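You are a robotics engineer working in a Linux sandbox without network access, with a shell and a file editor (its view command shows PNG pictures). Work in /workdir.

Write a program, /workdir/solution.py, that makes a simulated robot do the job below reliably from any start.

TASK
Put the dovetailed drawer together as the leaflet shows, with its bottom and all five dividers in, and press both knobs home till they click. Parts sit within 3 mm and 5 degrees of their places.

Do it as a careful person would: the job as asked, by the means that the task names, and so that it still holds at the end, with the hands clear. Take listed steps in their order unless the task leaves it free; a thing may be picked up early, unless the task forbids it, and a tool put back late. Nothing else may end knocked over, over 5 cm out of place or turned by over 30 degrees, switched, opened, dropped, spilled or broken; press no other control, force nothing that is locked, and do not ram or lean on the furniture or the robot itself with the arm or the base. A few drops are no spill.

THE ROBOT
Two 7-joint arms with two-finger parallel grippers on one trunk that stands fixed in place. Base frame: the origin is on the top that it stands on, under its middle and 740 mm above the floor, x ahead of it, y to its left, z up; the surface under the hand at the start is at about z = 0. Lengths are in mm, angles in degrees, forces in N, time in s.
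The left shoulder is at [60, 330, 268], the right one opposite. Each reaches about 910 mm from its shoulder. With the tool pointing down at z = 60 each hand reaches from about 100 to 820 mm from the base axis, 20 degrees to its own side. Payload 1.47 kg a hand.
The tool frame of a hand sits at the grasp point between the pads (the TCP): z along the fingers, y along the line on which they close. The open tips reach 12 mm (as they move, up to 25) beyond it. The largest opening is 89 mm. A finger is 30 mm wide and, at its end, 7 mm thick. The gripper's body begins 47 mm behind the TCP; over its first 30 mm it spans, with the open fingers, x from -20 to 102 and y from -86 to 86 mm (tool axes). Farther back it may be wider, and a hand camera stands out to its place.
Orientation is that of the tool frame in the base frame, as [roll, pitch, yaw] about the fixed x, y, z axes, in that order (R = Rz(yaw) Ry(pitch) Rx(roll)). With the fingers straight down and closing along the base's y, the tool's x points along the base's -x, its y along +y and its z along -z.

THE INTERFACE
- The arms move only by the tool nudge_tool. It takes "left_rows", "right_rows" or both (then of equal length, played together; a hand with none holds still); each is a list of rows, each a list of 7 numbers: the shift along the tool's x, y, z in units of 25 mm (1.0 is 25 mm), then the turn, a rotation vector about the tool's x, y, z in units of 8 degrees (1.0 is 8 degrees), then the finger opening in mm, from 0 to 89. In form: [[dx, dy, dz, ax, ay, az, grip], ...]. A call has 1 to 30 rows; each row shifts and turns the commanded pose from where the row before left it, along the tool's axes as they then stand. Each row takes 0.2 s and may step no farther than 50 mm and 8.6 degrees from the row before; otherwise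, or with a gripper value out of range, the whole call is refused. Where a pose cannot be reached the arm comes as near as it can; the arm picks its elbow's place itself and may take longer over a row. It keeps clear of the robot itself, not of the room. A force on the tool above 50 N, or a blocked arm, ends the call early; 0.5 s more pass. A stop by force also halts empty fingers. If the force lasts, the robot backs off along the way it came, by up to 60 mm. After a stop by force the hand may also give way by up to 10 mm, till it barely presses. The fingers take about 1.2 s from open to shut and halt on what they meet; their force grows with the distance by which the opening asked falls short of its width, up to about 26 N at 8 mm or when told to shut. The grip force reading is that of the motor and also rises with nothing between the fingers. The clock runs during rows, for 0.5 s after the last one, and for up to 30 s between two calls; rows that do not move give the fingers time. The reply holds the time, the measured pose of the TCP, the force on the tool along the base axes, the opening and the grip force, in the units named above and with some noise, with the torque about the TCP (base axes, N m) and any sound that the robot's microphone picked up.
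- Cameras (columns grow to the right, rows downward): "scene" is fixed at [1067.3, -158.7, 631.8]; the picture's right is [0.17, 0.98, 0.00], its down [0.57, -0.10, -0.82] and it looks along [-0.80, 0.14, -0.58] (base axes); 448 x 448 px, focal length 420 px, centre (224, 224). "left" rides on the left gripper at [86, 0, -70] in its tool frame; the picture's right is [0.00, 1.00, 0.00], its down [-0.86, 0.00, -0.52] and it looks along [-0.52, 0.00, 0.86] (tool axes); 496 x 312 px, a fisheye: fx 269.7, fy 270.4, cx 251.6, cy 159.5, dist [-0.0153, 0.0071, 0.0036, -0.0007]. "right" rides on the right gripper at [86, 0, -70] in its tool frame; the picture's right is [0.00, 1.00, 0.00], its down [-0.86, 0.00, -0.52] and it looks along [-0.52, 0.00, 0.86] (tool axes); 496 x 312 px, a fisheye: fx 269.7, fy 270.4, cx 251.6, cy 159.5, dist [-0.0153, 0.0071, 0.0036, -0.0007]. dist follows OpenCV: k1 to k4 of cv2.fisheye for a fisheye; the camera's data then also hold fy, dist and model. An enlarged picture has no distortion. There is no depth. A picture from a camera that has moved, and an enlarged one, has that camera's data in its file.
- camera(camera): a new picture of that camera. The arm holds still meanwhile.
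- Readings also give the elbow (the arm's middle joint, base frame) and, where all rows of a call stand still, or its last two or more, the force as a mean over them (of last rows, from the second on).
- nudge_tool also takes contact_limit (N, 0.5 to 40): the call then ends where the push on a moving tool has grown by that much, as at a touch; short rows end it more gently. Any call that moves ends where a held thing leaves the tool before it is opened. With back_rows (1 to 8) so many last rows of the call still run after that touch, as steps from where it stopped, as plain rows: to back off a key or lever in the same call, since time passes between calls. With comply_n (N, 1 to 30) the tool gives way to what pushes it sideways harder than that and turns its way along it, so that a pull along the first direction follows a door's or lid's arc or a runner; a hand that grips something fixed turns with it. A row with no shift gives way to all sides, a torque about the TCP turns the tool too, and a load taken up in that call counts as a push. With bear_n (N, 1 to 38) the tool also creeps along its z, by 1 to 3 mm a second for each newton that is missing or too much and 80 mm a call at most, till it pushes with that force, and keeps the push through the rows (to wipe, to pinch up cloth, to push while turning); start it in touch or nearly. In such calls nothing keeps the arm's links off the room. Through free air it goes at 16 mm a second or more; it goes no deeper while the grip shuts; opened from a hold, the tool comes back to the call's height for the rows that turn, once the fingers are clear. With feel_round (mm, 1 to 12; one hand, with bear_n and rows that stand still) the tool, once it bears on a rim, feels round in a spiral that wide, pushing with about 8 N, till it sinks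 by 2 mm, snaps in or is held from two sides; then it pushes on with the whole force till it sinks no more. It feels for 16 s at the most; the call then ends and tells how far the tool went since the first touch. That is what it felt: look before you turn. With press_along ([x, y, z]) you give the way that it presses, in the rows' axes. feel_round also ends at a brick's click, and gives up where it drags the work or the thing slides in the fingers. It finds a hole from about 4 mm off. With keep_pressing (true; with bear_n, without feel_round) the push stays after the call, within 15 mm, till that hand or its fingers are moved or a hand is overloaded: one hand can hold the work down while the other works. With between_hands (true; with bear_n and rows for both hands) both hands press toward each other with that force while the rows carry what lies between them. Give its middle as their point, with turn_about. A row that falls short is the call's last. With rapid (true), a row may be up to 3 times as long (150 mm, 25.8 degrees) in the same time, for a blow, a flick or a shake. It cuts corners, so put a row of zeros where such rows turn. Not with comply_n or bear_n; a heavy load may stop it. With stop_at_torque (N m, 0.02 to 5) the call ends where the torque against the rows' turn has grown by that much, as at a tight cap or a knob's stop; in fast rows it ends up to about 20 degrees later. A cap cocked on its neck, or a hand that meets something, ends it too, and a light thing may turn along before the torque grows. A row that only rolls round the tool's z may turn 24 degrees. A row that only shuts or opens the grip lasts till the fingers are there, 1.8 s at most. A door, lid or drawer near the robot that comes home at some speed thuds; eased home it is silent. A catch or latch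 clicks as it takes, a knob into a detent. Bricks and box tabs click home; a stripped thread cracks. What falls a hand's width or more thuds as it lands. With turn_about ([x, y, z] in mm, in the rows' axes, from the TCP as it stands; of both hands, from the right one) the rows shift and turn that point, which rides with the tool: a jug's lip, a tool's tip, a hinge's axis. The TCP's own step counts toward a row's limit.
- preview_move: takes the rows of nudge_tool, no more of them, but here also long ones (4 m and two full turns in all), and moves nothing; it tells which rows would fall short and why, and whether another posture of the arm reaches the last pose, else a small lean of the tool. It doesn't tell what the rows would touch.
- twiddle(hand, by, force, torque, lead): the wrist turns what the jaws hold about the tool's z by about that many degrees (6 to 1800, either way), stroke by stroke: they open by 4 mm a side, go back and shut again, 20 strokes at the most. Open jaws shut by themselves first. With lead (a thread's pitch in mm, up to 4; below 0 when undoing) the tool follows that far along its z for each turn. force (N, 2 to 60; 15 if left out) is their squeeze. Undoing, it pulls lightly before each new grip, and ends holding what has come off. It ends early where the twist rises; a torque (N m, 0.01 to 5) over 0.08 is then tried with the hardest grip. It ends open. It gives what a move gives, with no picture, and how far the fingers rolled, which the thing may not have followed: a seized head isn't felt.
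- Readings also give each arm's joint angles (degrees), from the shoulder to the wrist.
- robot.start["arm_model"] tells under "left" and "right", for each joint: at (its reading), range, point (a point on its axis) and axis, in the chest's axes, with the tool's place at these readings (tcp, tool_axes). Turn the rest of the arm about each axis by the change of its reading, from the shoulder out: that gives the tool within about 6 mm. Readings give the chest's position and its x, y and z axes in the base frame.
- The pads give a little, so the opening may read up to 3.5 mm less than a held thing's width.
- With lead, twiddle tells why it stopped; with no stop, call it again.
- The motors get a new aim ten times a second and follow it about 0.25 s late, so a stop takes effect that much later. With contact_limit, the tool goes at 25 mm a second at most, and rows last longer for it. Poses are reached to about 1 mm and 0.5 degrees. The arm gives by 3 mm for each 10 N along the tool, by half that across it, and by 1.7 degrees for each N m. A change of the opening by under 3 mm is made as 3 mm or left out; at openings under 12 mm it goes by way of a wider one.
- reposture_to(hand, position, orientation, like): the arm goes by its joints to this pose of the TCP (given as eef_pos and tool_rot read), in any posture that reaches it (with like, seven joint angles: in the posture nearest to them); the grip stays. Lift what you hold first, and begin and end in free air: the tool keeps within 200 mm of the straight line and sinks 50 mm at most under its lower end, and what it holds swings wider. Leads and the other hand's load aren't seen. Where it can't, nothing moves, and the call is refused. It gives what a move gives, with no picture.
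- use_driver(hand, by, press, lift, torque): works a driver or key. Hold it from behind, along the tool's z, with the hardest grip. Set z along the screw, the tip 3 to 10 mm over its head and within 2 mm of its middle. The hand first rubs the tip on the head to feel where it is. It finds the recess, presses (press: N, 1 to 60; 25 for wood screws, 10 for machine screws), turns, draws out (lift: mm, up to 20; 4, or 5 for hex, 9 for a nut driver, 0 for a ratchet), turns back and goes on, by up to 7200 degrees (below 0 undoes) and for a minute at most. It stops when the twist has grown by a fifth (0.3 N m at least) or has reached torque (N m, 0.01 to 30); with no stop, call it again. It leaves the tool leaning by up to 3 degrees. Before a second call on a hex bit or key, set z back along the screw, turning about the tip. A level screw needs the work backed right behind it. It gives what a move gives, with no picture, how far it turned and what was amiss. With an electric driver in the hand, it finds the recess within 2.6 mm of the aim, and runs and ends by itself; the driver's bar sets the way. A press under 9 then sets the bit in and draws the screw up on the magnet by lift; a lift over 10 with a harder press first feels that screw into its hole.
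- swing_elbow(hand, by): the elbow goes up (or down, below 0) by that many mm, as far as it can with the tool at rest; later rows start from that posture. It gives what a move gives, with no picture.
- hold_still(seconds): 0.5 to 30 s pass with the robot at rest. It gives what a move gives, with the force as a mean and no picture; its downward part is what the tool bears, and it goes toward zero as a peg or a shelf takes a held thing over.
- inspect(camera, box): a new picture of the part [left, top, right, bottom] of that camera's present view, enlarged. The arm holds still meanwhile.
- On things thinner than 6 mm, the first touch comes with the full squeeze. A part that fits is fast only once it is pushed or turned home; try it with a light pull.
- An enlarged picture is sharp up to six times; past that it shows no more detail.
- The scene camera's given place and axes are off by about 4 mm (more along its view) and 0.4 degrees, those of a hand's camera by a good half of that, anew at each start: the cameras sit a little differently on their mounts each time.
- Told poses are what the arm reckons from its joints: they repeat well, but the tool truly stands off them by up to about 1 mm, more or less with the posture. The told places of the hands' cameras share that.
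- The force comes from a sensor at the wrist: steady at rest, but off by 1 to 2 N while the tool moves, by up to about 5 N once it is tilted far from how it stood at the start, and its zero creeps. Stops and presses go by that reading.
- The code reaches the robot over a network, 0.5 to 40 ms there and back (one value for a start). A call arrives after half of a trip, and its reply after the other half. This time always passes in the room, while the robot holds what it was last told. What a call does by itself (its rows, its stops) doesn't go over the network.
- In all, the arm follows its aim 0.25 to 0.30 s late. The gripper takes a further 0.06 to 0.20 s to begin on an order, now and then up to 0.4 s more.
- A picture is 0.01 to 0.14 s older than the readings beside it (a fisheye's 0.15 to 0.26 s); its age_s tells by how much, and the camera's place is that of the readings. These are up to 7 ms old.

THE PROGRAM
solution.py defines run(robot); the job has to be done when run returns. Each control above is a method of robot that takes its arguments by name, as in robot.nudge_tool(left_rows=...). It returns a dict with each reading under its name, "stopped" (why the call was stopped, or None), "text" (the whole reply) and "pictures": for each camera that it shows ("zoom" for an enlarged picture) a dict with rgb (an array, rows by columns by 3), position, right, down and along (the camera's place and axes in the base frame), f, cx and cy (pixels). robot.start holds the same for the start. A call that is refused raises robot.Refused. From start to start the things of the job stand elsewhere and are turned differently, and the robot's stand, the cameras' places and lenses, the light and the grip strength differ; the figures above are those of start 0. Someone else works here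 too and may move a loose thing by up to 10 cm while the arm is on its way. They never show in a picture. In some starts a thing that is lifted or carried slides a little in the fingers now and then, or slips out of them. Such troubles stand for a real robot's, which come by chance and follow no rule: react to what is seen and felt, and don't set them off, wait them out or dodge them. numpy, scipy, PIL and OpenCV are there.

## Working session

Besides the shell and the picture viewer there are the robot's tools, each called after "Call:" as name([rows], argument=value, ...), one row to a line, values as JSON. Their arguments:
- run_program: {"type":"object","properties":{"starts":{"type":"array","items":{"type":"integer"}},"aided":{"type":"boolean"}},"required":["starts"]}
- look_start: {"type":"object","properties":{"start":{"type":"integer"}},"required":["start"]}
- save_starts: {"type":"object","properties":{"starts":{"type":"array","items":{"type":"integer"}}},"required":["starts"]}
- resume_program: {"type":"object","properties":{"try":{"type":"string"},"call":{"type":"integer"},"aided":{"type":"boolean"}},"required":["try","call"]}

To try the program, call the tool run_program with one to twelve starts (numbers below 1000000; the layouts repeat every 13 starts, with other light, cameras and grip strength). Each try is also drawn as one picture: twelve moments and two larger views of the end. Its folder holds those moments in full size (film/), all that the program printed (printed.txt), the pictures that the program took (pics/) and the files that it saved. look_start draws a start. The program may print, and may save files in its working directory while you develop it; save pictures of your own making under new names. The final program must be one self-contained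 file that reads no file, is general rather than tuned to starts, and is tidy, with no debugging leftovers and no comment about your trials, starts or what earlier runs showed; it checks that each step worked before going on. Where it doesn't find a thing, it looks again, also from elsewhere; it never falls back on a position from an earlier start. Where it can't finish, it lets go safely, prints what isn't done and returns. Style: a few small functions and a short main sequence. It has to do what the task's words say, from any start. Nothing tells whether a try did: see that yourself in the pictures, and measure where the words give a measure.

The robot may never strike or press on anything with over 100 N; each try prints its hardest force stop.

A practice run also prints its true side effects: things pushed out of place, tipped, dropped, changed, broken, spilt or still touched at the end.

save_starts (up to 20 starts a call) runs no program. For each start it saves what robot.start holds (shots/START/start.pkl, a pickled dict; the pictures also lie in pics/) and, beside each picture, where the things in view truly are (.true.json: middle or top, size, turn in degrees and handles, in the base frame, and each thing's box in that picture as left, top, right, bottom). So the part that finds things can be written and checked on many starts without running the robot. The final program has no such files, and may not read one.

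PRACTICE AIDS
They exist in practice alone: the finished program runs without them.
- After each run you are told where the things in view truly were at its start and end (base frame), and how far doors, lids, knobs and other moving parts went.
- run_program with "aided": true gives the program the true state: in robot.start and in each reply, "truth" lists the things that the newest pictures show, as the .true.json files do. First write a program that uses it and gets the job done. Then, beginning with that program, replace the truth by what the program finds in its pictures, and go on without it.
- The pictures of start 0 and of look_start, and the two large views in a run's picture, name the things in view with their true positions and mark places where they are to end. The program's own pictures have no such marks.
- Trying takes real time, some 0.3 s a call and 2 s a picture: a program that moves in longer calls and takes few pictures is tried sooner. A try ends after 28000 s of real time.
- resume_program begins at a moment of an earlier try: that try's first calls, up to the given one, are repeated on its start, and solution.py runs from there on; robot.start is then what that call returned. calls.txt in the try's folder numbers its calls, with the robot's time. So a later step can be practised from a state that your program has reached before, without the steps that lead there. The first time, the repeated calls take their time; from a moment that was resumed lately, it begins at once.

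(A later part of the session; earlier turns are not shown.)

Call:
run_program(starts=[134,132,133,135,136,137,138,139,140,141,142,143], aided=false)

```text
start 134: the program ran to its end; ended at 1832 s after 1263 calls; force stops 0; side effects: none; picture: runs/042_start134/film.png
truly, at the start (base frame, mm): oak drawer front middle [147.0, -53.0, 31.0], turned -102.0 degrees; left drawer side middle [320.0, -261.0, 31.0], turned -92.0 degrees; right drawer side middle [278.0, -196.0, 31.0], turned -89.0 degrees; drawer back middle [348.0, -336.0, 25.0], turned -6.0 degrees; plywood drawer bottom middle [472.0, 229.0, 84.0], turned -71.0 degrees; long divider middle [407.0, 207.0, 32.0], turned -71.0 degrees; long divider middle [441.0, 218.0, 32.0], turned -71.0 degrees; short divider middle [305.0, 172.0, 32.0], turned -71.0 degrees; short divider middle [339.0, 183.0, 32.0], turned -71.0 degrees; short divider middle [373.0, 195.0, 32.0], turned -71.0 degrees; walnut knob middle [420.0, -91.0, 10.0], turned 104.0 degrees; walnut knob middle [220.0, -136.0, 10.0], turned -44.0 degrees; dovetailed drawer leaflet middle [568.0, -114.0, 133.0], turned -92.0 degrees; divider rack middle [390.0, 201.0, 13.0], turned -71.0 degrees; knob block middle [185.0, -270.0, 8.0], turned -90.0 degrees; cup hinge middle [395.0, 397.0, 38.0], turned -99.0 degrees
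truly, at the end (base frame, mm): oak drawer front middle [338.0, -58.0, 31.0], turned 1.0 degrees; left drawer side middle [239.0, 18.0, 31.0], turned 1.0 degrees; right drawer side middle [435.0, 21.0, 31.0], turned 1.0 degrees; drawer back middle [336.0, 75.0, 37.0], turned -179.0 degrees; plywood drawer bottom middle [338.0, 23.0, 10.0], turned -179.0 degrees; long divider middle [337.0, 30.0, 32.0], turned -179.0 degrees; long divider middle [338.0, -10.0, 32.0], turned 1.0 degrees; short divider middle [383.0, 10.0, 32.0], turned 90.0 degrees; short divider middle [292.0, 10.0, 32.0], turned -89.0 degrees; short divider middle [337.0, 10.0, 32.0], turned 91.0 degrees; walnut knob middle [387.0, -73.0, 35.0], turned -179.0 degrees; walnut knob middle [291.0, -74.0, 35.0], turned 1.0 degrees
The drawer is together, and both knobs are home.
calls 1263 t 1832.3

start 132: the program ran to its end; ended at 1782 s after 1229 calls; force stops 0; side effects: none; picture: runs/042_start132/film.png
truly, at the start (base frame, mm): oak drawer front middle [200.0, -56.0, 31.0], turned -70.0 degrees; left drawer side middle [297.0, -239.0, 31.0], turned -102.0 degrees; right drawer side middle [342.0, -307.0, 31.0], turned -89.0 degrees; drawer back middle [287.0, -359.0, 25.0], turned 5.0 degrees; plywood drawer bottom middle [394.0, 169.0, 84.0], turned -123.0 degrees; long divider middle [336.0, 206.0, 32.0], turned -123.0 degrees; long divider middle [366.0, 187.0, 32.0], turned -123.0 degrees; short divider middle [245.0, 265.0, 32.0], turned -123.0 degrees; short divider middle [275.0, 245.0, 32.0], turned -123.0 degrees; short divider middle [306.0, 226.0, 32.0], turned -123.0 degrees; walnut knob middle [104.0, -68.0, 10.0], turned -131.0 degrees; walnut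 knob middle [313.0, -175.0, 10.0], turned -42.0 degrees; dovetailed drawer leaflet middle [571.0, -179.0, 133.0], turned -90.0 degrees; divider rack middle [321.0, 216.0, 13.0], turned -123.0 degrees; knob block middle [185.0, -270.0, 8.0], turned -90.0 degrees; cup hinge middle [395.0, 397.0, 38.0], turned -99.0 degrees
truly, at the end (base frame, mm): oak drawer front middle [327.0, -38.0, 31.0], turned 179.0 degrees; left drawer side middle [423.0, -117.0, 31.0], turned 178.0 degrees; right drawer side middle [227.0, -112.0, 31.0], turned 179.0 degrees; drawer back middle [323.0, -170.0, 37.0], turned -1.0 degrees; plywood drawer bottom middle [325.0, -118.0, 10.0], turned 179.0 degrees; long divider middle [325.0, -125.0, 32.0], turned -1.0 degrees; long divider middle [325.0, -86.0, 32.0], turned -1.0 degrees; short divider middle [280.0, -104.0, 32.0], turned -91.0 degrees; short divider middle [370.0, -107.0, 32.0], turned -92.0 degrees; short divider middle [325.0, -106.0, 32.0], turned -92.0 degrees; walnut knob middle [279.0, -21.0, 35.0], turned -1.0 degrees; walnut knob middle [375.0, -23.0, 35.0], turned 179.0 degrees
The drawer is together, and both knobs are home.
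calls 1229 t 1781.8

start 133: the program ran to its end; ended at 1857 s after 1259 calls; force stops 0; side effects: none; picture: runs/042_start133/film.png
truly, at the start (base frame, mm): oak drawer front middle [205.0, -61.0, 31.0], turned -73.0 degrees; left drawer side middle [332.0, -222.0, 31.0], turned -93.0 degrees; right drawer side middle [331.0, -275.0, 31.0], turned -85.0 degrees; drawer back middle [247.0, -353.0, 25.0], turned -1.0 degrees; plywood drawer bottom middle [339.0, 183.0, 84.0], turned -122.0 degrees; long divider middle [281.0, 220.0, 32.0], turned -122.0 degrees; long divider middle [311.0, 201.0, 32.0], turned -122.0 degrees; short divider middle [190.0, 278.0, 32.0], turned -122.0 degrees; short divider middle [220.0, 259.0, 32.0], turned -122.0 degrees; short divider middle [250.0, 239.0, 32.0], turned -122.0 degrees; walnut knob middle [464.0, -389.0, 10.0], turned 160.0 degrees; walnut knob middle [89.0, -166.0, 10.0], turned -68.0 degrees; dovetailed drawer leaflet middle [548.0, -75.0, 133.0], turned -98.0 degrees; divider rack middle [266.0, 230.0, 13.0], turned -122.0 degrees; knob block middle [185.0, -270.0, 8.0], turned -90.0 degrees; cup hinge middle [395.0, 397.0, 38.0], turned -99.0 degrees
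truly, at the end (base frame, mm): oak drawer front middle [302.0, 19.0, 31.0], turned 180.0 degrees; left drawer side middle [399.0, -59.0, 31.0], turned 180.0 degrees; right drawer side middle [204.0, -58.0, 31.0], turned 180.0 degrees; drawer back middle [301.0, -114.0, 37.0], turned 180.0 degrees; plywood drawer bottom middle [301.0, -62.0, 10.0], turned 180.0 degrees; long divider middle [301.0, -69.0, 32.0], turned 180.0 degrees; long divider middle [301.0, -29.0, 32.0], turned 0.0 degrees; short divider middle [255.0, -49.0, 32.0], turned -90.0 degrees; short divider middle [347.0, -49.0, 32.0], turned -91.0 degrees; short divider middle [301.0, -49.0, 32.0], turned 90.0 degrees; walnut knob middle [350.0, 34.0, 35.0], turned 0.0 degrees; walnut knob middle [254.0, 35.0, 35.0], turned 0.0 degrees
The drawer is together, and both knobs are home.
calls 1253 t 1856.7

start 135: the program ran to its end; ended at 3192 s after 1862 calls; force stops 0; side effects: none; picture: runs/042_start135/film.png
truly, at the start (base frame, mm): oak drawer front middle [204.0, -128.0, 31.0], turned -80.0 degrees; left drawer side middle [350.0, -330.0, 31.0], turned -79.0 degrees; right drawer side middle [376.0, -221.0, 31.0], turned -111.0 degrees; drawer back middle [406.0, -378.0, 25.0], turned 2.0 degrees; plywood drawer bottom middle [385.0, 187.0, 84.0], turned -60.0 degrees; long divider middle [325.0, 152.0, 32.0], turned -60.0 degrees; long divider middle [356.0, 170.0, 32.0], turned -60.0 degrees; short divider middle [232.0, 97.0, 32.0], turned -60.0 degrees; short divider middle [263.0, 115.0, 32.0], turned -60.0 degrees; short divider middle [294.0, 134.0, 32.0], turned -60.0 degrees; walnut knob middle [462.0, -427.0, 10.0], turned -131.0 degrees; walnut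 knob middle [157.0, -290.0, 10.0], turned 137.0 degrees; dovetailed drawer leaflet middle [585.0, -60.0, 133.0], turned -91.0 degrees; divider rack middle [310.0, 143.0, 13.0], turned -60.0 degrees; cup hinge middle [445.0, 347.0, 38.0], turned -99.0 degrees; cup hinge middle [365.0, 347.0, 38.0], turned -78.0 degrees
truly, at the end (base frame, mm): oak drawer front middle [336.0, -148.0, 31.0], turned -1.0 degrees; left drawer side middle [240.0, -69.0, 31.0], turned -1.0 degrees; walnut knob middle [157.0, -290.0, 10.0], turned 137.0 degrees; knob block middle [235.0, -320.0, 8.0], turned -90.0 degrees; divider rack middle [309.0, 142.0, 13.0], turned -60.0 degrees
truly, parts that move: way bar (green end pushed in: it drives in; red: o slides from -5 (shut) to 5 (open) mm: 5 at the start, 5 to 5 on the way, 5 at the end; electric cross screwdriver shaft turns from 0 (shut) to 360 (open) degrees: -0 at the start, -0 to -0 on the way, -0 at the end
Setback: the fingers meet something on their way to the knob. @1170
Setback: the fingers meet something on their way to the knob. @1286
Setback: the fingers meet something on their way to the knob. @1401
Setback: the fingers meet something on their way to the knob. @1517
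Setback: the fingers meet something on their way to the knob. @1630
Setback: the fingers meet something on their way to the knob. @1745
Setback: the fingers meet something on their way to the knob. @1862
ENDED 1862 SystemError('too many setbacks')
calls 1862 t 3191.5

start 136: the program ran to its end; ended at 3344 s after 1947 calls; force stops 10, the hardest at 66 N; side effects: none; picture: runs/042_start136/film.png
truly, at the start (base frame, mm): oak drawer front middle [230.0, -92.0, 31.0], turned -96.0 degrees; left drawer side middle [339.0, -268.0, 31.0], turned -119.0 degrees; right drawer side middle [327.0, -346.0, 31.0], turned -81.0 degrees; drawer back middle [364.0, -425.0, 25.0], turned -6.0 degrees; plywood drawer bottom middle [428.0, 205.0, 84.0], turned -67.0 degrees; long divider middle [365.0, 179.0, 32.0], turned -67.0 degrees; long divider middle [398.0, 193.0, 32.0], turned -67.0 degrees; short divider middle [265.0, 138.0, 32.0], turned -67.0 degrees; short divider middle [298.0, 151.0, 32.0], turned -67.0 degrees; short divider middle [331.0, 165.0, 32.0], turned -67.0 degrees; walnut knob middle [430.0, -52.0, 10.0], turned 93.0 degrees; walnut knob middle [100.0, -423.0, 10.0], turned -39.0 degrees; dovetailed drawer leaflet middle [596.0, -125.0, 133.0], turned -91.0 degrees; divider rack middle [348.0, 172.0, 13.0], turned -67.0 degrees; cup hinge middle [395.0, 347.0, 38.0], turned -99.0 degrees; cup hinge middle [315.0, 347.0, 38.0], turned -78.0 degrees
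truly, at the end (base frame, mm): oak drawer front middle [344.0, -33.0, 31.0], turned 179.0 degrees; left drawer side middle [441.0, -112.0, 31.0], turned 179.0 degrees; right drawer side middle [245.0, -108.0, 31.0], turned 179.0 degrees; drawer back middle [342.0, -166.0, 37.0], turned 179.0 degrees; plywood drawer bottom middle [343.0, -114.0, 10.0], turned 179.0 degrees; long divider middle [343.0, -121.0, 32.0], turned -1.0 degrees; long divider middle [343.0, -81.0, 32.0], turned -1.0 degrees; short divider middle [298.0, -101.0, 32.0], turned 89.0 degrees; short divider middle [389.0, -102.0, 32.0], turned -91.0 degrees; short divider middle [343.0, -101.0, 32.0], turned -91.0 degrees; walnut knob middle [392.0, -18.0, 35.0], turned 179.0 degrees; walnut knob middle [572.0, 195.0, 10.0], turned -84.0 degrees; cup hinge middle [395.0, 347.0, 38.0], turned -99.0 degrees; divider rack middle [347.0, 172.0, 13.0], turned -68.0 degrees; dovetailed drawer leaflet middle [596.0, -125.0, 133.0], turned -91.0 degrees; cup hinge middle [315.0, 347.0, 38.0], turned -78.0 degrees
truly, parts that move: way bar (green end pushed in: it drives in; red: o slides from -5 (shut) to 5 (open) mm: 5 at the start, 5 to 5 on the way, 5 at the end; electric cross screwdriver shaft turns from 0 (shut) to 360 (open) degrees: -0 at the start, -0 to -0 on the way, -0 at the end
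Setback: the fingers have missed the knob. @1119
Setback: the fingers have missed the knob. @1375
Setback: the fingers meet something on their way to the knob. @1522
Setback: the fingers meet something on their way to the knob. @1628
Setback: the fingers meet something on their way to the knob. @1734
Setback: the fingers meet something on their way to the knob. @1841
Setback: the fingers meet something on their way to the knob. @1947
ENDED 1947 SystemError('too many setbacks')
calls 1947 t 3344.3

start 137: the program ran to its end; ended at 2103 s after 1369 calls; force stops 0; side effects: none; picture: runs/042_start137/film.png
truly, at the start (base frame, mm): oak drawer front middle [150.0, -67.0, 31.0], turned -82.0 degrees; left drawer side middle [297.0, -222.0, 31.0], turned -88.0 degrees; right drawer side middle [317.0, -267.0, 31.0], turned -94.0 degrees; drawer back middle [322.0, -318.0, 25.0], turned -7.0 degrees; plywood drawer bottom middle [340.0, 219.0, 84.0], turned -95.0 degrees; long divider middle [271.0, 225.0, 32.0], turned -95.0 degrees; long divider middle [307.0, 222.0, 32.0], turned -95.0 degrees; short divider middle [164.0, 235.0, 32.0], turned -95.0 degrees; short divider middle [200.0, 231.0, 32.0], turned -95.0 degrees; short divider middle [236.0, 228.0, 32.0], turned -95.0 degrees; walnut knob middle [37.0, -220.0, 10.0], turned -127.0 degrees; walnut knob middle [270.0, -172.0, 10.0], turned -58.0 degrees; dovetailed drawer leaflet middle [557.0, -163.0, 133.0], turned -91.0 degrees; cup hinge middle [395.0, 397.0, 38.0], turned -99.0 degrees; divider rack middle [254.0, 227.0, 13.0], turned -95.0 degrees; cup hinge middle [315.0, 397.0, 38.0], turned -78.0 degrees
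truly, at the end (base frame, mm): oak drawer front middle [318.0, -18.0, 31.0], turned 0.0 degrees; left drawer side middle [220.0, 59.0, 31.0], turned 0.0 degrees; right drawer side middle [415.0, 60.0, 31.0], turned 0.0 degrees; drawer back middle [317.0, 115.0, 37.0], turned -180.0 degrees; plywood drawer bottom middle [318.0, 63.0, 10.0], turned -180.0 degrees; long divider middle [317.0, 70.0, 32.0], turned 0.0 degrees; long divider middle [318.0, 31.0, 32.0], turned 0.0 degrees; short divider middle [363.0, 51.0, 32.0], turned -89.0 degrees; short divider middle [272.0, 50.0, 32.0], turned -89.0 degrees; short divider middle [318.0, 50.0, 32.0], turned 91.0 degrees; walnut knob middle [366.0, -33.0, 35.0], turned 0.0 degrees
Setback: the bottom is not to be seen. @327
The drawer is together, and both knobs are home.
calls 1363 t 2102.6

start 138: the program ran to its end; ended at 1804 s after 1253 calls; force stops 0; side effects: none; picture: runs/042_start138/film.png
truly, at the start (base frame, mm): oak drawer front middle [292.0, 240.0, 31.0], turned 38.0 degrees; left drawer side middle [239.0, 344.0, 31.0], turned 71.0 degrees; right drawer side middle [340.0, 490.0, 31.0], turned 35.0 degrees; drawer back middle [399.0, 526.0, 25.0], turned 143.0 degrees; plywood drawer bottom middle [12.0, 185.0, 84.0], turned 52.0 degrees; long divider middle [66.0, 142.0, 32.0], turned 52.0 degrees; long divider middle [38.0, 164.0, 32.0], turned 52.0 degrees; short divider middle [151.0, 75.0, 32.0], turned 52.0 degrees; short divider middle [123.0, 97.0, 32.0], turned 52.0 degrees; short divider middle [94.0, 120.0, 32.0], turned 52.0 degrees; walnut knob middle [175.0, 271.0, 10.0], turned -129.0 degrees; walnut knob middle [127.0, 424.0, 10.0], turned 33.0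 degrees; dovetailed drawer leaflet middle [46.0, 582.0, 133.0], turned 42.0 degrees
truly, at the end (base frame, mm): oak drawer front middle [343.0, 18.0, 31.0], turned 0.0 degrees; left drawer side middle [245.0, 95.0, 31.0], turned 0.0 degrees; right drawer side middle [441.0, 94.0, 31.0], turned -1.0 degrees; drawer back middle [344.0, 150.0, 37.0], turned -1.0 degrees; plywood drawer bottom middle [344.0, 99.0, 10.0], turned 180.0 degrees; long divider middle [343.0, 105.0, 32.0], turned 180.0 degrees; long divider middle [343.0, 66.0, 32.0], turned 180.0 degrees; short divider middle [388.0, 85.0, 32.0], turned 89.0 degrees; short divider middle [298.0, 86.0, 32.0], turned -91.0 degrees; short divider middle [343.0, 86.0, 32.0], turned -91.0 degrees; walnut knob middle [390.0, 2.0, 35.0], turned -1.0 degrees; walnut knob middle [294.0, 2.0, 35.0], turned 180.0 degrees; dovetailed drawer leaflet middle [46.0, 582.0, 133.0], turned 42.0 degrees
The drawer is together, and both knobs are home.
calls 1246 t 1804.5

start 139: the program ran to its end; ended at 2051 s after 1371 calls; force stops 0; side effects: none; picture: runs/042_start139/film.png
truly, at the start (base frame, mm): oak drawer front middle [179.0, -53.0, 31.0], turned -67.0 degrees; left drawer side middle [314.0, -213.0, 31.0], turned -78.0 degrees; right drawer side middle [368.0, -271.0, 31.0], turned -85.0 degrees; drawer back middle [330.0, -378.0, 25.0], turned 6.0 degrees; plywood drawer bottom middle [426.0, 214.0, 84.0], turned -80.0 degrees; long divider middle [358.0, 202.0, 32.0], turned -80.0 degrees; long divider middle [393.0, 208.0, 32.0], turned -80.0 degrees; short divider middle [252.0, 183.0, 32.0], turned -80.0 degrees; short divider middle [287.0, 189.0, 32.0], turned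 -80.0 degrees; short divider middle [322.0, 196.0, 32.0], turned -80.0 degrees; walnut knob middle [275.0, 30.0, 10.0], turned -97.0 degrees; walnut knob middle [365.0, 60.0, 10.0], turned -161.0 degrees; divider rack middle [340.0, 199.0, 13.0], turned -80.0 degrees; cup hinge middle [395.0, 397.0, 38.0], turned -99.0 degrees; cup hinge middle [315.0, 397.0, 38.0], turned -78.0 degrees; dovetailed drawer leaflet middle [581.0, -94.0, 133.0], turned -88.0 degrees
truly, at the end (base frame, mm): oak drawer front middle [339.0, -138.0, 31.0], turned -2.0 degrees; left drawer side middle [243.0, -58.0, 31.0], turned -2.0 degrees; right drawer side middle [439.0, -64.0, 31.0], turned -2.0 degrees; drawer back middle [343.0, -5.0, 37.0], turned -2.0 degrees; plywood drawer bottom middle [342.0, -57.0, 10.0], turned -2.0 degrees; long divider middle [341.0, -50.0, 32.0], turned 178.0 degrees; long divider middle [340.0, -90.0, 32.0], turned -2.0 degrees; short divider middle [386.0, -71.0, 32.0], turned 88.0 degrees; short divider middle [295.0, -69.0, 32.0], turned 89.0 degrees; short divider middle [341.0, -70.0, 32.0], turned -91.0 degrees; walnut knob middle [386.0, -155.0, 35.0], turned 178.0 degrees; walnut knob middle [290.0, -152.0, 35.0], turned -2.0 degrees
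truly, parts that move: way bar (green end pushed in: it drives in; red: o slides from -5 (shut) to 5 (open) mm: 5 at the start, 5 to 5 on the way, 5 at the end
Setback: the back has slipped out of the right hand. @446
The drawer is together, and both knobs are home.
calls 1371 t 2050.6

start 140: the program ran to its end; ended at 2138 s after 1414 calls; force stops 0; side effects: none; picture: runs/042_start140/film.png
truly, at the start (base frame, mm): oak drawer front middle [236.0, -123.0, 31.0], turned -68.0 degrees; left drawer side middle [398.0, -252.0, 31.0], turned -73.0 degrees; right drawer side middle [395.0, -349.0, 31.0], turned -89.0 degrees; drawer back middle [406.0, -412.0, 25.0], turned -10.0 degrees; plywood drawer bottom middle [352.0, 201.0, 84.0], turned -64.0 degrees; long divider middle [291.0, 171.0, 32.0], turned -64.0 degrees; long divider middle [323.0, 187.0, 32.0], turned -64.0 degrees; short divider middle [194.0, 123.0, 32.0], turned -64.0 degrees; short divider middle [226.0, 139.0, 32.0], turned -64.0 degrees; short divider middle [258.0, 155.0, 32.0], turned -64.0 degrees; walnut knob middle [371.0, -163.0, 10.0], turned 0.0 degrees; walnut knob middle [452.0, -190.0, 10.0], turned -121.0 degrees; dovetailed drawer leaflet middle [626.0, -186.0, 133.0], turned -90.0 degrees; knob block middle [235.0, -320.0, 8.0], turned -90.0 degrees; divider rack middle [274.0, 163.0, 13.0], turned -64.0 degrees; cup hinge middle [365.0, 347.0, 38.0], turned -78.0 degrees
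truly, at the end (base frame, mm): oak drawer front middle [377.0, -76.0, 31.0], turned -1.0 degrees; left drawer side middle [280.0, 2.0, 31.0], turned -1.0 degrees; right drawer side middle [476.0, -1.0, 31.0], turned -1.0 degrees; drawer back middle [379.0, 57.0, 37.0], turned 179.0 degrees; plywood drawer bottom middle [379.0, 5.0, 10.0], turned -1.0 degrees; long divider middle [379.0, 12.0, 32.0], turned -1.0 degrees; long divider middle [378.0, -28.0, 32.0], turned -1.0 degrees; short divider middle [424.0, -9.0, 32.0], turned -91.0 degrees; short divider middle [333.0, -8.0, 32.0], turned -91.0 degrees; short divider middle [378.0, -8.0, 32.0], turned 89.0 degrees; walnut knob middle [425.0, -92.0, 35.0], turned -1.0 degrees; walnut knob middle [329.0, -91.0, 35.0], turned 179.0 degrees
truly, parts that move: way bar (green end pushed in: it drives in; red: o slides from -5 (shut) to 5 (open) mm: 5 at the start, 5 to 5 on the way, 5 at the end; electric cross screwdriver shaft turns from 0 (shut) to 360 (open) degrees: -0 at the start, -0 to -0 on the way, -0 at the end
Setback: the fingers have missed the knob. @164
The drawer is together, and both knobs are home.
calls 1408 t 2137.9

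start 141: the program ran to its end; ended at 2938 s after 1927 calls; force stops 0; side effects: none; picture: runs/042_start141/film.png
truly, at the start (base frame, mm): oak drawer front middle [208.0, -66.0, 31.0], turned -103.0 degrees; left drawer side middle [366.0, -177.0, 31.0], turned -84.0 degrees; right drawer side middle [349.0, -274.0, 31.0], turned -89.0 degrees; drawer back middle [278.0, -359.0, 25.0], turned 2.0 degrees; plywood drawer bottom middle [379.0, 160.0, 84.0], turned -99.0 degrees; long divider middle [311.0, 171.0, 32.0], turned -99.0 degrees; long divider middle [347.0, 165.0, 32.0], turned -99.0 degrees; short divider middle [204.0, 187.0, 32.0], turned -99.0 degrees; short divider middle [240.0, 182.0, 32.0], turned -99.0 degrees; short divider middle [275.0, 176.0, 32.0], turned -99.0 degrees; walnut knob middle [93.0, -186.0, 10.0], turned -166.0 degrees; walnut knob middle [120.0, -95.0, 10.0], turned -164.0 degrees; divider rack middle [293.0, 174.0, 13.0], turned -99.0 degrees; dovetailed drawer leaflet middle [555.0, -149.0, 133.0], turned -90.0 degrees; cup hinge middle [395.0, 397.0, 38.0], turned -99.0 degrees; cup hinge middle [315.0, 397.0, 38.0], turned -78.0 degrees
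truly, at the end (base frame, mm): oak drawer front middle [335.0, -107.0, 31.0], turned -2.0 degrees; left drawer side middle [239.0, -28.0, 31.0], turned -2.0 degrees; right drawer side middle [434.0, -33.0, 31.0], turned -1.0 degrees; drawer back middle [338.0, 25.0, 37.0], turned 178.0 degrees; plywood drawer bottom middle [337.0, -27.0, 10.0], turned -2.0 degrees; long divider middle [336.0, -20.0, 32.0], turned 178.0 degrees; long divider middle [336.0, -59.0, 32.0], turned 178.0 degrees; short divider middle [381.0, -41.0, 32.0], turned -92.0 degrees; short divider middle [291.0, -38.0, 32.0], turned -91.0 degrees; short divider middle [336.0, -39.0, 32.0], turned -91.0 degrees; walnut knob middle [286.0, -122.0, 35.0], turned 178.0 degrees; walnut knob middle [382.0, -124.0, 35.0], turned 178.0 degrees
truly, parts that move: way bar (green end pushed in: it drives in; red: o slides from -5 (shut) to 5 (open) mm: 5 at the start, 5 to 5 on the way, 5 at the end; electric cross screwdriver shaft turns from 0 (shut) to 360 (open) degrees: -0 at the start, -0 to -0 on the way, 0 at the end
Setback: the front has slipped out of the left hand. @144
Setback: the bottom does not go in. @651
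Setback: the bottom does not go in. @780
Setback: the bottom does not go in. @923
Setback: the left arm finds no clear way. @1653
The drawer is together, and both knobs are home.
calls 1924 t 2938.1

start 142: the program ran to its end; ended at 1707 s after 1233 calls; force stops 0; side effects: none; picture: runs/042_start142/film.png
truly, at the start (base frame, mm): oak drawer front middle [142.0, -50.0, 31.0], turned -92.0 degrees; left drawer side middle [247.0, -152.0, 31.0], turned -123.0 degrees; right drawer side middle [318.0, -271.0, 31.0], turned -85.0 degrees; drawer back middle [331.0, -320.0, 25.0], turned 0.0 degrees; plywood drawer bottom middle [364.0, 192.0, 84.0], turned -117.0 degrees; long divider middle [303.0, 224.0, 32.0], turned -117.0 degrees; long divider middle [335.0, 207.0, 32.0], turned -117.0 degrees; short divider middle [207.0, 273.0, 32.0], turned -117.0 degrees; short divider middle [239.0, 257.0, 32.0], turned -117.0 degrees; short divider middle [271.0, 240.0, 32.0], turned -117.0 degrees; walnut knob middle [202.0, 89.0, 10.0], turned 85.0 degrees; walnut knob middle [413.0, -385.0, 10.0], turned 82.0 degrees; divider rack middle [287.0, 232.0, 13.0], turned -117.0 degrees; dovetailed drawer leaflet middle [573.0, -94.0, 133.0], turned -93.0 degrees; cup hinge middle [315.0, 397.0, 38.0], turned -78.0 degrees; cup hinge middle [395.0, 397.0, 38.0], turned -99.0 degrees
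truly, at the end (base frame, mm): oak drawer front middle [341.0, -61.0, 31.0], turned 0.0 degrees; left drawer side middle [242.0, 15.0, 31.0], turned 0.0 degrees; right drawer side middle [438.0, 16.0, 31.0], turned 0.0 degrees; drawer back middle [340.0, 72.0, 37.0], turned -180.0 degrees; plywood drawer bottom middle [340.0, 20.0, 10.0], turned -180.0 degrees; long divider middle [340.0, 26.0, 32.0], turned -180.0 degrees; long divider middle [341.0, -13.0, 32.0], turned -180.0 degrees; short divider middle [386.0, 7.0, 32.0], turned -90.0 degrees; short divider middle [295.0, 7.0, 32.0], turned -90.0 degrees; short divider middle [341.0, 7.0, 32.0], turned 91.0 degrees; walnut knob middle [293.0, -77.0, 35.0], turned -180.0 degrees; walnut knob middle [389.0, -77.0, 35.0], turned -180.0 degrees
The drawer is together, and both knobs are home.
calls 1229 t 1707.3

start 143: the program ran to its end; ended at 1709 s after 1209 calls; force stops 0; side effects: none; picture: runs/042_start143/film.png
truly, at the start (base frame, mm): oak drawer front middle [326.0, -101.0, 31.0], turned 8.0 degrees; left drawer side middle [407.0, 84.0, 31.0], turned -6.0 degrees; right drawer side middle [541.0, 60.0, 31.0], turned -15.0 degrees; drawer back middle [611.0, 104.0, 25.0], turned 95.0 degrees; plywood drawer bottom middle [117.0, 170.0, 84.0], turned 23.0 degrees; long divider middle [144.0, 107.0, 32.0], turned 23.0 degrees; long divider middle [130.0, 140.0, 32.0], turned 23.0 degrees; short divider middle [187.0, 8.0, 32.0], turned 23.0 degrees; short divider middle [172.0, 41.0, 32.0], turned 23.0 degrees; short divider middle [158.0, 74.0, 32.0], turned 23.0 degrees; walnut knob middle [536.0, -174.0, 10.0], turned -55.0 degrees; walnut knob middle [261.0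, -191.0, 10.0], turned -16.0 degrees; dovetailed drawer leaflet middle [399.0, 346.0, 133.0], turned -1.0 degrees; knob block middle [520.0, -65.0, 8.0], turned 0.0 degrees
truly, at the end (base frame, mm): oak drawer front middle [344.0, -139.0, 31.0], turned 179.0 degrees; left drawer side middle [441.0, -217.0, 31.0], turned 179.0 degrees; right drawer side middle [245.0, -215.0, 31.0], turned 180.0 degrees; drawer back middle [343.0, -272.0, 37.0], turned 179.0 degrees; plywood drawer bottom middle [343.0, -220.0, 10.0], turned -1.0 degrees; long divider middle [343.0, -227.0, 32.0], turned -1.0 degrees; long divider middle [343.0, -187.0, 32.0], turned 179.0 degrees; short divider middle [298.0, -206.0, 32.0], turned 90.0 degrees; short divider middle [389.0, -208.0, 32.0], turned -90.0 degrees; short divider middle [343.0, -207.0, 32.0], turned -90.0 degrees; walnut knob middle [392.0, -124.0, 35.0], turned -1.0 degrees; walnut knob middle [296.0, -123.0, 35.0], turned 0.0 degrees; dovetailed drawer leaflet middle [399.0, 346.0, 133.0], turned -1.0 degrees
The drawer is together, and both knobs are home.
calls 1209 t 1708.8
```

```bash
cd /workdir; python3 dev/fl.py 042_start135 1150 1172 m | cut -c1-190; python3 dev/fl.py 042_start135 1268 1287 m | cut -c1-190;  grep -n "LOCATE knob" runs/042_start135/log.txt | cut -c1-150 | head -4
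```

```text
1150 nudge r n6 pos [289.7 -217.8 46.5] rot [-179.8 -0.1 -90.2] F [0.5 -2.2 0.2] o 0.0 
1151 nudge r n5 pos [289.4 -227.9 157.2] rot [-179.7 -0.1 -90.2] F [0.5 -2.2 0.3] o 0.0 
1152 nudge l n6 pos [290.5 13.5 173.7] rot [-179.9 0.3 90.7] F [0.9 0.3 0.5] o 0.0 
1152 >> set_knob knob
1152 >> relay knob
1152 >> pick left knob
1153 nudge l n1 pos [290.4 13.3 173.1] rot [-179.8 0.2 90.6] F [1 0.4 0.4] o 36.8 
1154 repos r n0 pos [485 -391.9 713.8] rot [-122 -37.4 -84.5] F [-4.9 -1.9 -0.5] o 0.0 
1155 repos r n0 pos [330.6 -517.8 896.6] rot [-98.3 -67 -132.9] F [-4.2 -0.9 0.4] o 0.0 
1156 repos r n0 pos [194.6 -464.6 1026.8] rot [2.9 -71.6 92.9] F [-1.2 1.1 2.4] o 0.0 
1157 repos r n0 pos [-39 -356.5 1128.2] rot [0.1 -50 14.7] F [4.2 4.5 5.8] o 0.0 
1158 repos l n0 pos [511.9 -48.7 487.4] rot [133 -18.2 54] F [-0.9 -0.3 -0.1] o 36.8 
1159 repos l n0 pos [486.5 -168.3 399] rot [163.8 -42.9 -10.8] F [-0.7 -0.3 -0.1] o 36.8 
1160 repos l n0 pos [436.4 -257 364] rot [-162.2 -43.5 -81.8] F [-0.6 -0.7 -0.4] o 36.8 
1161 repos l n0 pos [176.9 -210.4 129.9] rot [-179.8 -42 -102.6] F [0.1 -1.1 -0.4] o 36.8 
1164 F153/2v kno .94
1165 nudge l n4 pos [165 -271.4 57.7] rot [180 -41.9 -102.4] F [0.1 -0.9 -0.2] o 36.8 
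1168 F155/2v kno .97
1169 nudge l n1 pos [164.7 -272.7 56.7] rot [180 -41.9 -102.5] F [0.2 -0.9 -0.4] o 36.8 ["left hand out of reach, approached as far as the arm can: row 1 (row 1: the arm woul
1170 nudge l n10 lim5 pos [165 -272.7 56.9] rot [-179.9 -41.9 -102.5] F [0.3 -1 -0.3] o 36.8 ["left hand out of reach, approached as far as the arm can: row 1 (row 1: the arm
1170 Setback: the fingers meet something on their way to the knob @1170
1170 >> stand_clear
1171 nudge l n7 pos [178.9 -207 131.5] rot [-179.9 -41.9 -102.5] F [0.2 -1.1 -0.4] o 36.8 
1172 nudge r n7 pos [34.1 -337.9 1064.4] rot [0.1 -50 14.7] F [3.9 4.3 6.2] o 0.0 
1268 repos l n0 pos [313.3 -183.4 183.9] rot [-171.5 5.9 24.7] F [1.4 0.2 0.2] o 0.0 
1269 repos l n0 pos [290.5 -219.4 169.8] rot [169.3 15 -41.8] F [1.3 0.1 0.2] o 0.0 
1270 repos l n0 pos [268.5 -253 161.2] rot [153.4 -8.9 -103.2] F [1.5 -0.1 0] o 0.0 
1271 repos l n0 pos [250 -284.4 157.7] rot [-179.9 -38.2 -170.3] F [1.6 -0.6 -0.2] o 0.0 
1274 LOCATE knob [158.2 -300.7 14.4] [-4.534214667077616e-16, 15.499999999999988, 99.68055570934416] ['k 0.95 119', 'k 0.95 119', 'k 0.31 -31']
1274 >> set_knob knob
1274 >> relay knob
1274 >> pick left knob
1275 nudge l n1 pos [249.8 -284.4 157.6] rot [180 -38.2 -170.2] F [1.6 -0.6 -0.3] o 36.8 
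1276 repos l n0 pos [213.3 -316.8 151.7] rot [177.3 -46.9 -123.8] F [0.4 -1.2 -0.5] o 36.8 
1277 repos l n0 pos [177.8 -211.2 132.1] rot [-179.9 -42.1 -102.3] F [-0.1 -1 -0.2] o 36.8 
1280 F157/2v kno .95
1281 nudge l n4 pos [164.1 -272.4 59.1] rot [-180 -42.1 -102.3] F [0.1 -0.9 -0.3] o 36.8 
1284 F159/2v kno .98
1285 nudge l n1 pos [164.1 -272.2 58.8] rot [-179.9 -42.1 -102.3] F [0.1 -1 -0.2] o 36.8 ["left hand out of reach, approached as far as the arm can: row 1 (row 1: the arm wou
1286 nudge l n11 lim5 pos [164.1 -272.2 58.8] rot [-179.9 -42.1 -102.3] F [0.1 -1 -0.3] o 36.8 
1286 Setback: the fingers meet something on their way to the knob @1286
1286 >> stand_clear
1287 nudge l n7 pos [178.3 -206.6 132.9] rot [-179.9 -42.1 -102.3] F [0 -0.9 -0.4] o 36.8 
91:135 301s LOCATE knob [ 472.6 -423.4   12.9] [-6.906265101531638e-16, 15.499999999999996, -168.11774512960054] ['k 0.91 106', 'k 0.90 103', 'k 0.29 
97:143 317s LOCATE knob [469.5 753.3  12.9] [-3.756782002020718e-15, 15.499999999999996, 50.72998197033601] ['k 0.45 -0', 'k 0.45 1', 'k 0.24 -45', 'k
102:149 329s LOCATE knob [ 158.3 -300.8   12.9] [-4.604081748599793e-16, 15.499999999999993, 99.61550058048442] ['k 0.96 120', 'k 0.94 116', 'k 0.31 -
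1917:1274 1891s LOCATE knob [ 158.2 -300.7   14.4] [-4.534214667077616e-16, 15.499999999999988, 99.68055570934416] ['k 0.95 119', 'k 0.95 119', 'k 0.3
```

```bash
cd /workdir; python3 dev/fl.py 042_start136 1095 1122 m | cut -c1-190; echo ...; python3 dev/fl.py 042_start136 1215 1380 | grep -v "^[0-9]* F" | cut -c1-150; grep -n "passed its limit" runs/042_start136/log.txt | sed 's/ M \[.*\] o / o /; s/(the readings.*//' | cut -c1-260
```

```text
1101 F142/6v fro .95 ls .92 rs .86 bac .71 bot .90 ld .88 ld .84 sd .85 sd .78 sd .88
1101 PROUD short divider [-0.1 -0.5] 1.4
1102 nudge r n3 pos [295.4 -92.9 189.3] rot [179.4 0 90.1] F [2.1 0.3 0.6] o 16.6 
1102 >> set_knob knob
1102 >> relay knob
1102 >> pick right knob
1103 nudge r n1 pos [295.4 -92.8 189] rot [179.5 0.1 90.1] F [2 0.3 0.8] o 24.0 
1104 repos l n0 pos [483.8 402.3 433.3] rot [176.7 8.2 33.3] F [0.8 0.6 0.4] o 0.0 
1105 repos l n0 pos [148.9 572.6 504.6] rot [179.9 -3 69.9] F [0.7 0.8 0.5] o 0.0 
1106 repos r n0 pos [367.2 -257.5 218.2] rot [162.4 2.2 -9.1] F [1.8 0.6 0.3] o 24.0 
1107 repos r n0 pos [330.3 -409.5 183.6] rot [147.6 -25.5 -101.7] F [2.2 0.4 0.9] o 24.0 
1108 repos r n0 pos [233.6 -483.3 125.9] rot [-179.9 -66.1 153.5] F [1.7 0.5 0.8] o 24.0 
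1111 F144/2v kno .95
1112 nudge r n4 pos [157.1 -445.6 40.9] rot [179.5 -65.9 154.5] F [1.1 0.6 1.2] o 24.0 
1115 F146/2v kno .99
1116 nudge r n1 pos [152.7 -443.8 38.3] rot [179.5 -65.9 154.6] F [1.3 0.5 0.8] o 24.0 
1117 nudge r n11 lim5 pos [128.5 -431.1 26.6] rot [179.5 -65.9 154.6] F [1.4 0.3 0.9] o 24.0 
1118 nudge r n1 pos [128.6 -431.3 26.6] rot [179.6 -65.9 154.5] F [1.5 0.3 0.8] o 24.0 
1119 nudge r n1 pos [128.6 -431.3 26.6] rot [179.5 -65.9 154.5] F [1.6 0.3 0.7] o 0.0 
1119 Setback: the fingers have missed the knob @1119
1119 >> stand_clear
1120 nudge r n7 pos [210.6 -471.5 67.3] rot [179.5 -65.9 154.5] F [1.2 0.4 0.9] o 0.0 
1121 repos r n0 pos [209.9 -471.4 167.2] rot [180 -65.7 154.2] F [1.4 0.3 0.7] o 0.0 
1122 repos r n0 pos [271.4 -471.2 253.2] rot [153.4 -40.4 -151.6] F [1.7 0.4 0.6] o 0.0 
...
1222 LOCATE knob [82.3 -412.5 12.9] [-3.0890363361387516e-15, 15.499999999999993, -16.63756399800625] ['k 0.68 55', 'k 0.66 50', 'k 0.24 -49', 'k 0.33
1231 LOCATE knob [424.4 756.8 12.9] [-1.6748939671291184e-15, 15.499999999999996, -166.61231824618181] ['k 0.36 -20', 'k 0.38 -16', 'k 0.10 -71']
1240 LOCATE knob [198.5 -356.6 12.9] [7.707202416000114e-17, 15.5, -164.37923423809553] ['k 0.45 0', 'k 0.46 2', 'k 0.14 -66', 'k 0.39 -13', 'k 0.39 -
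1249 LOCATE knob [136.1 505.4 12.9] [-1.3793594960045724e-15, 15.499999999999993, 108.78325342525659] ['k 0.39 -13', 'k 0.41 -10', 'k 0.20 -49']
1257 LOCATE knob [131.8 621 12.9] [-2.6763747921026986e-15, 15.499999999999993, 19.79725351505429] ['k 0.37 -18', 'k 0.35 -23', 'k 0.32 -31']
1271 LOCATE knob [-20.4 -649.4 12.9] [-9.797218357024296e-17, 15.49999999999999, -178.92318476483192] ['k 0.16 -68', 'k 0.15 -71', 'k 0.07 -84']
1291 LOCATE knob [82.3 -412.9 12.9] [4.363577290897851e-16, 15.499999999999993, -16.612306830982984] ['k 0.79 255', 'k 0.79 254', 'k 0.41 -25']
1291 >> set_knob knob
1291 >> pick left knob
1350 LEFT knob [2.2 2.2] 1.2
1354 KNOB 24 True [-8.1 0.5 0.1]
1357 >> set_knob knob
1357 >> relay knob
1357 >> pick right knob
1375 Setback: the fingers have missed the knob @1375
1375 >> stand_clear
1380 >> take_stock
2131:1517 2433s    nudge l n4 limNone pos [582.6 200.8 123.9] rot [179.9  -0.5  27.2] F [-0.6  1.3  0.5] o 36.8 q [  6  20   9 110  -4  50  44] stopped in row 3 (left hand): the force on the tool passed its limit at 50 N 
2136:1521 2436s    nudge l n3 limNone pos [596.7 201.5 110.5] rot [177.4  -9.5  29.1] F [-0.2  2.1 -1.3] o 36.8 q [  9  18   6 116 -11  37  52] stopped in row 3 (left hand): the force on the tool passed its limit at 60 N 
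2209:1623 2663s    nudge l n4 limNone pos [599.  200.2 110.2] rot [177.1 -10.8  29.2] F [-0.5  1.2 -0.2] o 36.8 q [ 21  18  -6 117  -6  35  49] stopped in row 4 (left hand): the force on the tool passed its limit at 56 N 
2214:1627 2665s    nudge l n2 limNone pos [600.3 199.7 110.5] rot [176.3  -9.9  29.5] F [ 0.   2.3 -0.3] o 36.8 q [ 20  19  -6 117  -4  35  47] stopped in row 2 (left hand): the force on the tool passed its limit at 66 N 
2287:1729 2890s    nudge l n4 limNone pos [599.2 201.3 110.4] rot [177.3  -9.8  29. ] F [-1.1  1.7 -1.3] o 36.8 q [ 20  19  -6 116  -5  36  47] stopped in row 4 (left hand): the force on the tool passed its limit at 56 N 
2292:1733 2893s    nudge l n2 limNone pos [600.9 198.7 110.4] rot [176.4 -10.1  29.6] F [-0.3  1.5 -1.2] o 36.8 q [ 20  19  -6 116  -5  35  48] stopped in row 2 (left hand): the force on the tool passed its limit at 57 N 
2366:1836 3117s    nudge l n4 limNone pos [597.9 200.7 110.1] rot [177.2 -10.   29.5] F [-0.4  0.5 -1.5] o 36.8 q [ 21  19  -6 117  -5  36  48] stopped in row 4 (left hand): the force on the tool passed its limit at 57 N 
2371:1840 3119s    nudge l n2 limNone pos [601.5 199.1 112.3] rot [176.7  -9.2  29.5] F [0.2 1.5 0.1] o 36.8 q [ 20  19  -6 116  -4  37  47] stopped in row 2 (left hand): the force on the tool passed its limit at 57 N 
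2444:1942 3341s    nudge l n4 limNone pos [599.1 199.4 109.7] rot [176.9 -11.3  29.3] F [ 2.1  2.1 -1.7] o 36.8 q [ 21  18  -6 118  -6  34  49] stopped in row 4 (left hand): the force on the tool passed its limit at 57 N 
2449:1946 3343s    nudge l n2 limNone pos [600.7 198.9 111.8] rot [176.4  -9.5  29.4] F [1.6 1.5 0.1] o 36.8 q [ 20  19  -6 116  -4  36  47] stopped in row 2 (left hand): the force on the tool passed its limit at 65 N 
```

```bash
cd /workdir; grep -E "^(1161|1165|1169|1170) " runs/042_start135/log.txt | cut -c1-600; echo; python3 dev/fl.py 042_start136 1357 1376 m | cut -c1-170;  python3 dev/fl.py 042_start136 1440 1524 m | grep -v repos | cut -c1-170
```

```text
1161 1660s    repos l n0 limNone pos [ 176.9 -210.4  129.9] rot [-179.8  -42.  -102.6] F [ 0.1 -1.1 -0.4] M [0.1, 0.05, -0.03] o 36.8 q [ -4  51  73 129 -90  15  30]   
1165 1663s    nudge l n4 limNone pos [ 165.  -271.4   57.7] rot [ 180.   -41.9 -102.4] F [ 0.1 -0.9 -0.2] M [0.09, 0.06, -0.03] o 36.8 q [  14   63   61  114 -104   16   40]   
1169 1665s    nudge l n1 limNone pos [ 164.7 -272.7   56.7] rot [ 180.   -41.9 -102.5] F [ 0.2 -0.9 -0.4] M [0.09, 0.07, -0.04] o 36.8 q [  14   63   61  113 -104   16   40]   ["left hand out of reach, approached as far as the arm can: row 1 (row 1: the arm would meet the robot's body; short by 4.0 mm and 0.0 degrees)"]
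1170 1666s    nudge l n10 lim5 pos [ 165.  -272.7   56.9] rot [-179.9  -41.9 -102.5] F [ 0.3 -1.  -0.3] M [0.09, 0.08, -0.05] o 36.8 q [  14   63   61  113 -104   16   40]   ["left hand out of reach, approached as far as the arm can: row 1 (row 1: the arm would meet the robot's body; short by 3.0 mm and 0.0 degrees)"]
1170 1666s Setback: the fingers meet something on their way to the knob. @1170
1170 1666s >> stand_clear

1357 nudge r n6 pos [390.5 -194.9 172.9] rot [180 0.4 -90.6] F [2.5 0.6 0.7] o 0.0 
1357 >> set_knob knob
1357 >> relay knob
1357 >> pick right knob
1358 nudge r n1 pos [390.6 -194.9 172.7] rot [179.8 0.4 -90.5] F [2.5 0.6 0.6] o 24.0 
1359 repos l n0 pos [442.5 431.8 345.8] rot [178.2 0.6 79.8] F [0.3 0.6 -0.3] o 0.0 
1360 repos l n0 pos [148.7 572.3 505.5] rot [-179.8 -2.9 70] F [0.5 0.8 -0.3] o 0.0 
1361 repos r n0 pos [392.9 -351.7 216.9] rot [-179.5 -13.4 -131.6] F [2.6 0.8 0.9] o 24.0 
1362 repos r n0 pos [316.7 -469 189.9] rot [-179 -36.3 -176.3] F [2.2 0.9 0.8] o 24.0 
1363 repos r n0 pos [206.9 -507.6 126.2] rot [-179.9 -66.3 139.5] F [2.2 1.1 1] o 24.0 
1366 F161/2v kno .97
1367 nudge r n4 pos [142.4 -452.4 41.1] rot [-179.8 -66.3 139.5] F [2.5 0.7 0.9] o 24.0 
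1370 F163/2v kno .99
1371 nudge r n1 pos [139 -449.1 38.6] rot [-179.8 -66.1 139.5] F [2 0.7 1.1] o 24.0 
1372 nudge r n11 lim5 pos [118.1 -431.3 26.3] rot [-179.8 -66.2 139.5] F [2.2 1.1 1.1] o 24.0 
1373 nudge r n1 pos [118.3 -431.4 26.4] rot [-179.8 -66.1 139.5] F [2.3 1.1 1.2] o 24.0 
1374 nudge r n1 pos [118.3 -431.4 26.4] rot [-179.8 -66.1 139.5] F [2.3 1 1.2] o 24.0 
1375 nudge r n1 pos [118.5 -431.7 26.4] rot [-179.8 -66.1 139.5] F [2.8 0.2 1.5] o 0.0 
1375 Setback: the fingers have missed the knob @1375
1375 >> stand_clear
1376 nudge r n7 pos [136.1 -446.9 37.6] rot [-179.7 -66 139.5] F [2.1 0.7 1] o 0.0 @ 2 (right hand): the held thing left the tool; the commanded pose is now the measured 
1456 nudge l n1 pos [148.6 572.7 504.8] rot [180 -3 69.9] F [-0.2 1 0.2] o 0.0 
1463 LOCATE drawer [345 -42.3 30.7] [-0.028793654914269873, -0.0004424215552120141, 179.08087684083796] ['d 0.86 607', 'd 0.86 606', 'd 0.18 -358']
1467 nudge r n1 pos [302.2 -418.4 504.8] rot [-180 -3.1 -20] F [3.4 1 0.8] o 0.0 
1473 LOCATE knob [88.8 -394.2 12.9] [-2.034484968677695e-15, 15.499999999999996, -58.660777904546016] ['k 0.94 112', 'k 0.94 112', 'k 0.33 -29']
1473 >> set_knob knob
1473 >> relay knob
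1473 >> pick right knob
1474 nudge r n1 pos [183.8 -337.5 233.1] rot [180 -38.1 -148.7] F [3 1.3 1.1] o 24.0 
1480 F165/2v kno .97
1481 nudge r n4 pos [125.5 -458.5 40.8] rot [-179.9 -66 121.3] F [2.4 0.8 1.1] o 24.0 
1484 F167/2v kno 1
1485 nudge r n1 pos [122.3 -454.5 39] rot [-179.9 -65.9 121.3] F [2.3 0.8 1] o 24.0 
1486 nudge r n11 lim5 pos [108.2 -430.7 27.4] rot [-179.9 -65.9 121.3] F [2.4 0.8 1.2] o 24.0 
1487 nudge r n1 pos [108.3 -431 27.5] rot [-179.9 -65.9 121.3] F [2.4 0.8 1.2] o 24.0 
1488 nudge r n1 pos [108.1 -430.9 26.4] rot [-179.9 -65.9 121.3] F [2.6 0.7 1.3] o 24.0 
1489 nudge r n1 pos [108.1 -430.8 26.4] rot [-179.9 -65.9 121.3] F [2.5 0.7 1.2] o 24.0 
1490 nudge r n1 pos [108.3 -431 27.3] rot [-179.9 -65.9 121.3] F [2.6 0.7 1.3] o 9.9 
1491 nudge r n5 pos [120.1 -450.6 37.3] rot [-179.9 -65.9 121.4] F [2.3 1 1] o 9.9 
1492 nudge r n5 pos [170.3 -531.7 127.5] rot [-179.9 -65.9 121.3] F [2.3 1 0.8] o 9.9 
1492 >> put_down right
1493 nudge r n5 pos [290.3 -531.7 166.7] rot [-179.8 -65.9 121.3] F [2.6 1 0.8] o 9.9 
1499 nudge r n1 pos [441.6 123.4 126.1] rot [179.8 -66 29] F [2.7 1 0.8] o 9.9 
1500 nudge r n30 lim7 pos [545.8 181 52.4] rot [179.8 -66 29] F [3 0.4 0.9] o 9.9 
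1501 nudge r n1 lim7 pos [545 181 47.4] rot [179.8 -66 29.1] F [3.4 0.5 1] o 9.9 
1502 nudge r n25 lim3 pos [545.7 181.1 27.5] rot [179.8 -66 29.1] F [3 0.9 1.8] o 9.9 @ 20 (right hand): TOUCH
1503 nudge r n1 pos [545.6 181.1 27.4] rot [179.8 -66 29.1] F [3.1 0.7 1] o 21.8 
1504 nudge r n7 pos [441.6 122.1 126.6] rot [179.9 -65.9 29.1] F [3.2 0.8 1.1] o 21.8 
1507 F169/2v kno .93
1507 >> pick left knob
1508 nudge l n1 pos [148 572.4 504.7] rot [-180 -3.1 70.1] F [-0.3 0.7 0] o 36.8 
1516 F171/2v kno .93
1517 nudge l n4 pos [582.6 200.8 123.9] rot [179.9 -0.5 27.2] F [-0.6 1.3 0.5] o 36.8 @ 3 (left hand): the force on the tool passed its limit at 50 N (the readings are fr
1520 F173/2v kno .98
1521 nudge l n3 pos [596.7 201.5 110.5] rot [177.4 -9.5 29.1] F [-0.2 2.1 -1.3] o 36.8 @ 3 (left hand): the force on the tool passed its limit at 60 N (the readings are f
1522 nudge l n28 lim5 pos [596.6 200.2 111.7] rot [177.4 -8.5 28.9] F [-0.7 1 0.7] o 36.8 @ 3 (left hand): TOUCH
1522 Setback: the fingers meet something on their way to the knob @1522
1522 >> stand_clear
1523 nudge l n7 pos [582.9 197.5 210.7] rot [177.4 -7.4 28.8] F [-0.2 1.2 -0.4] o 36.8 
```

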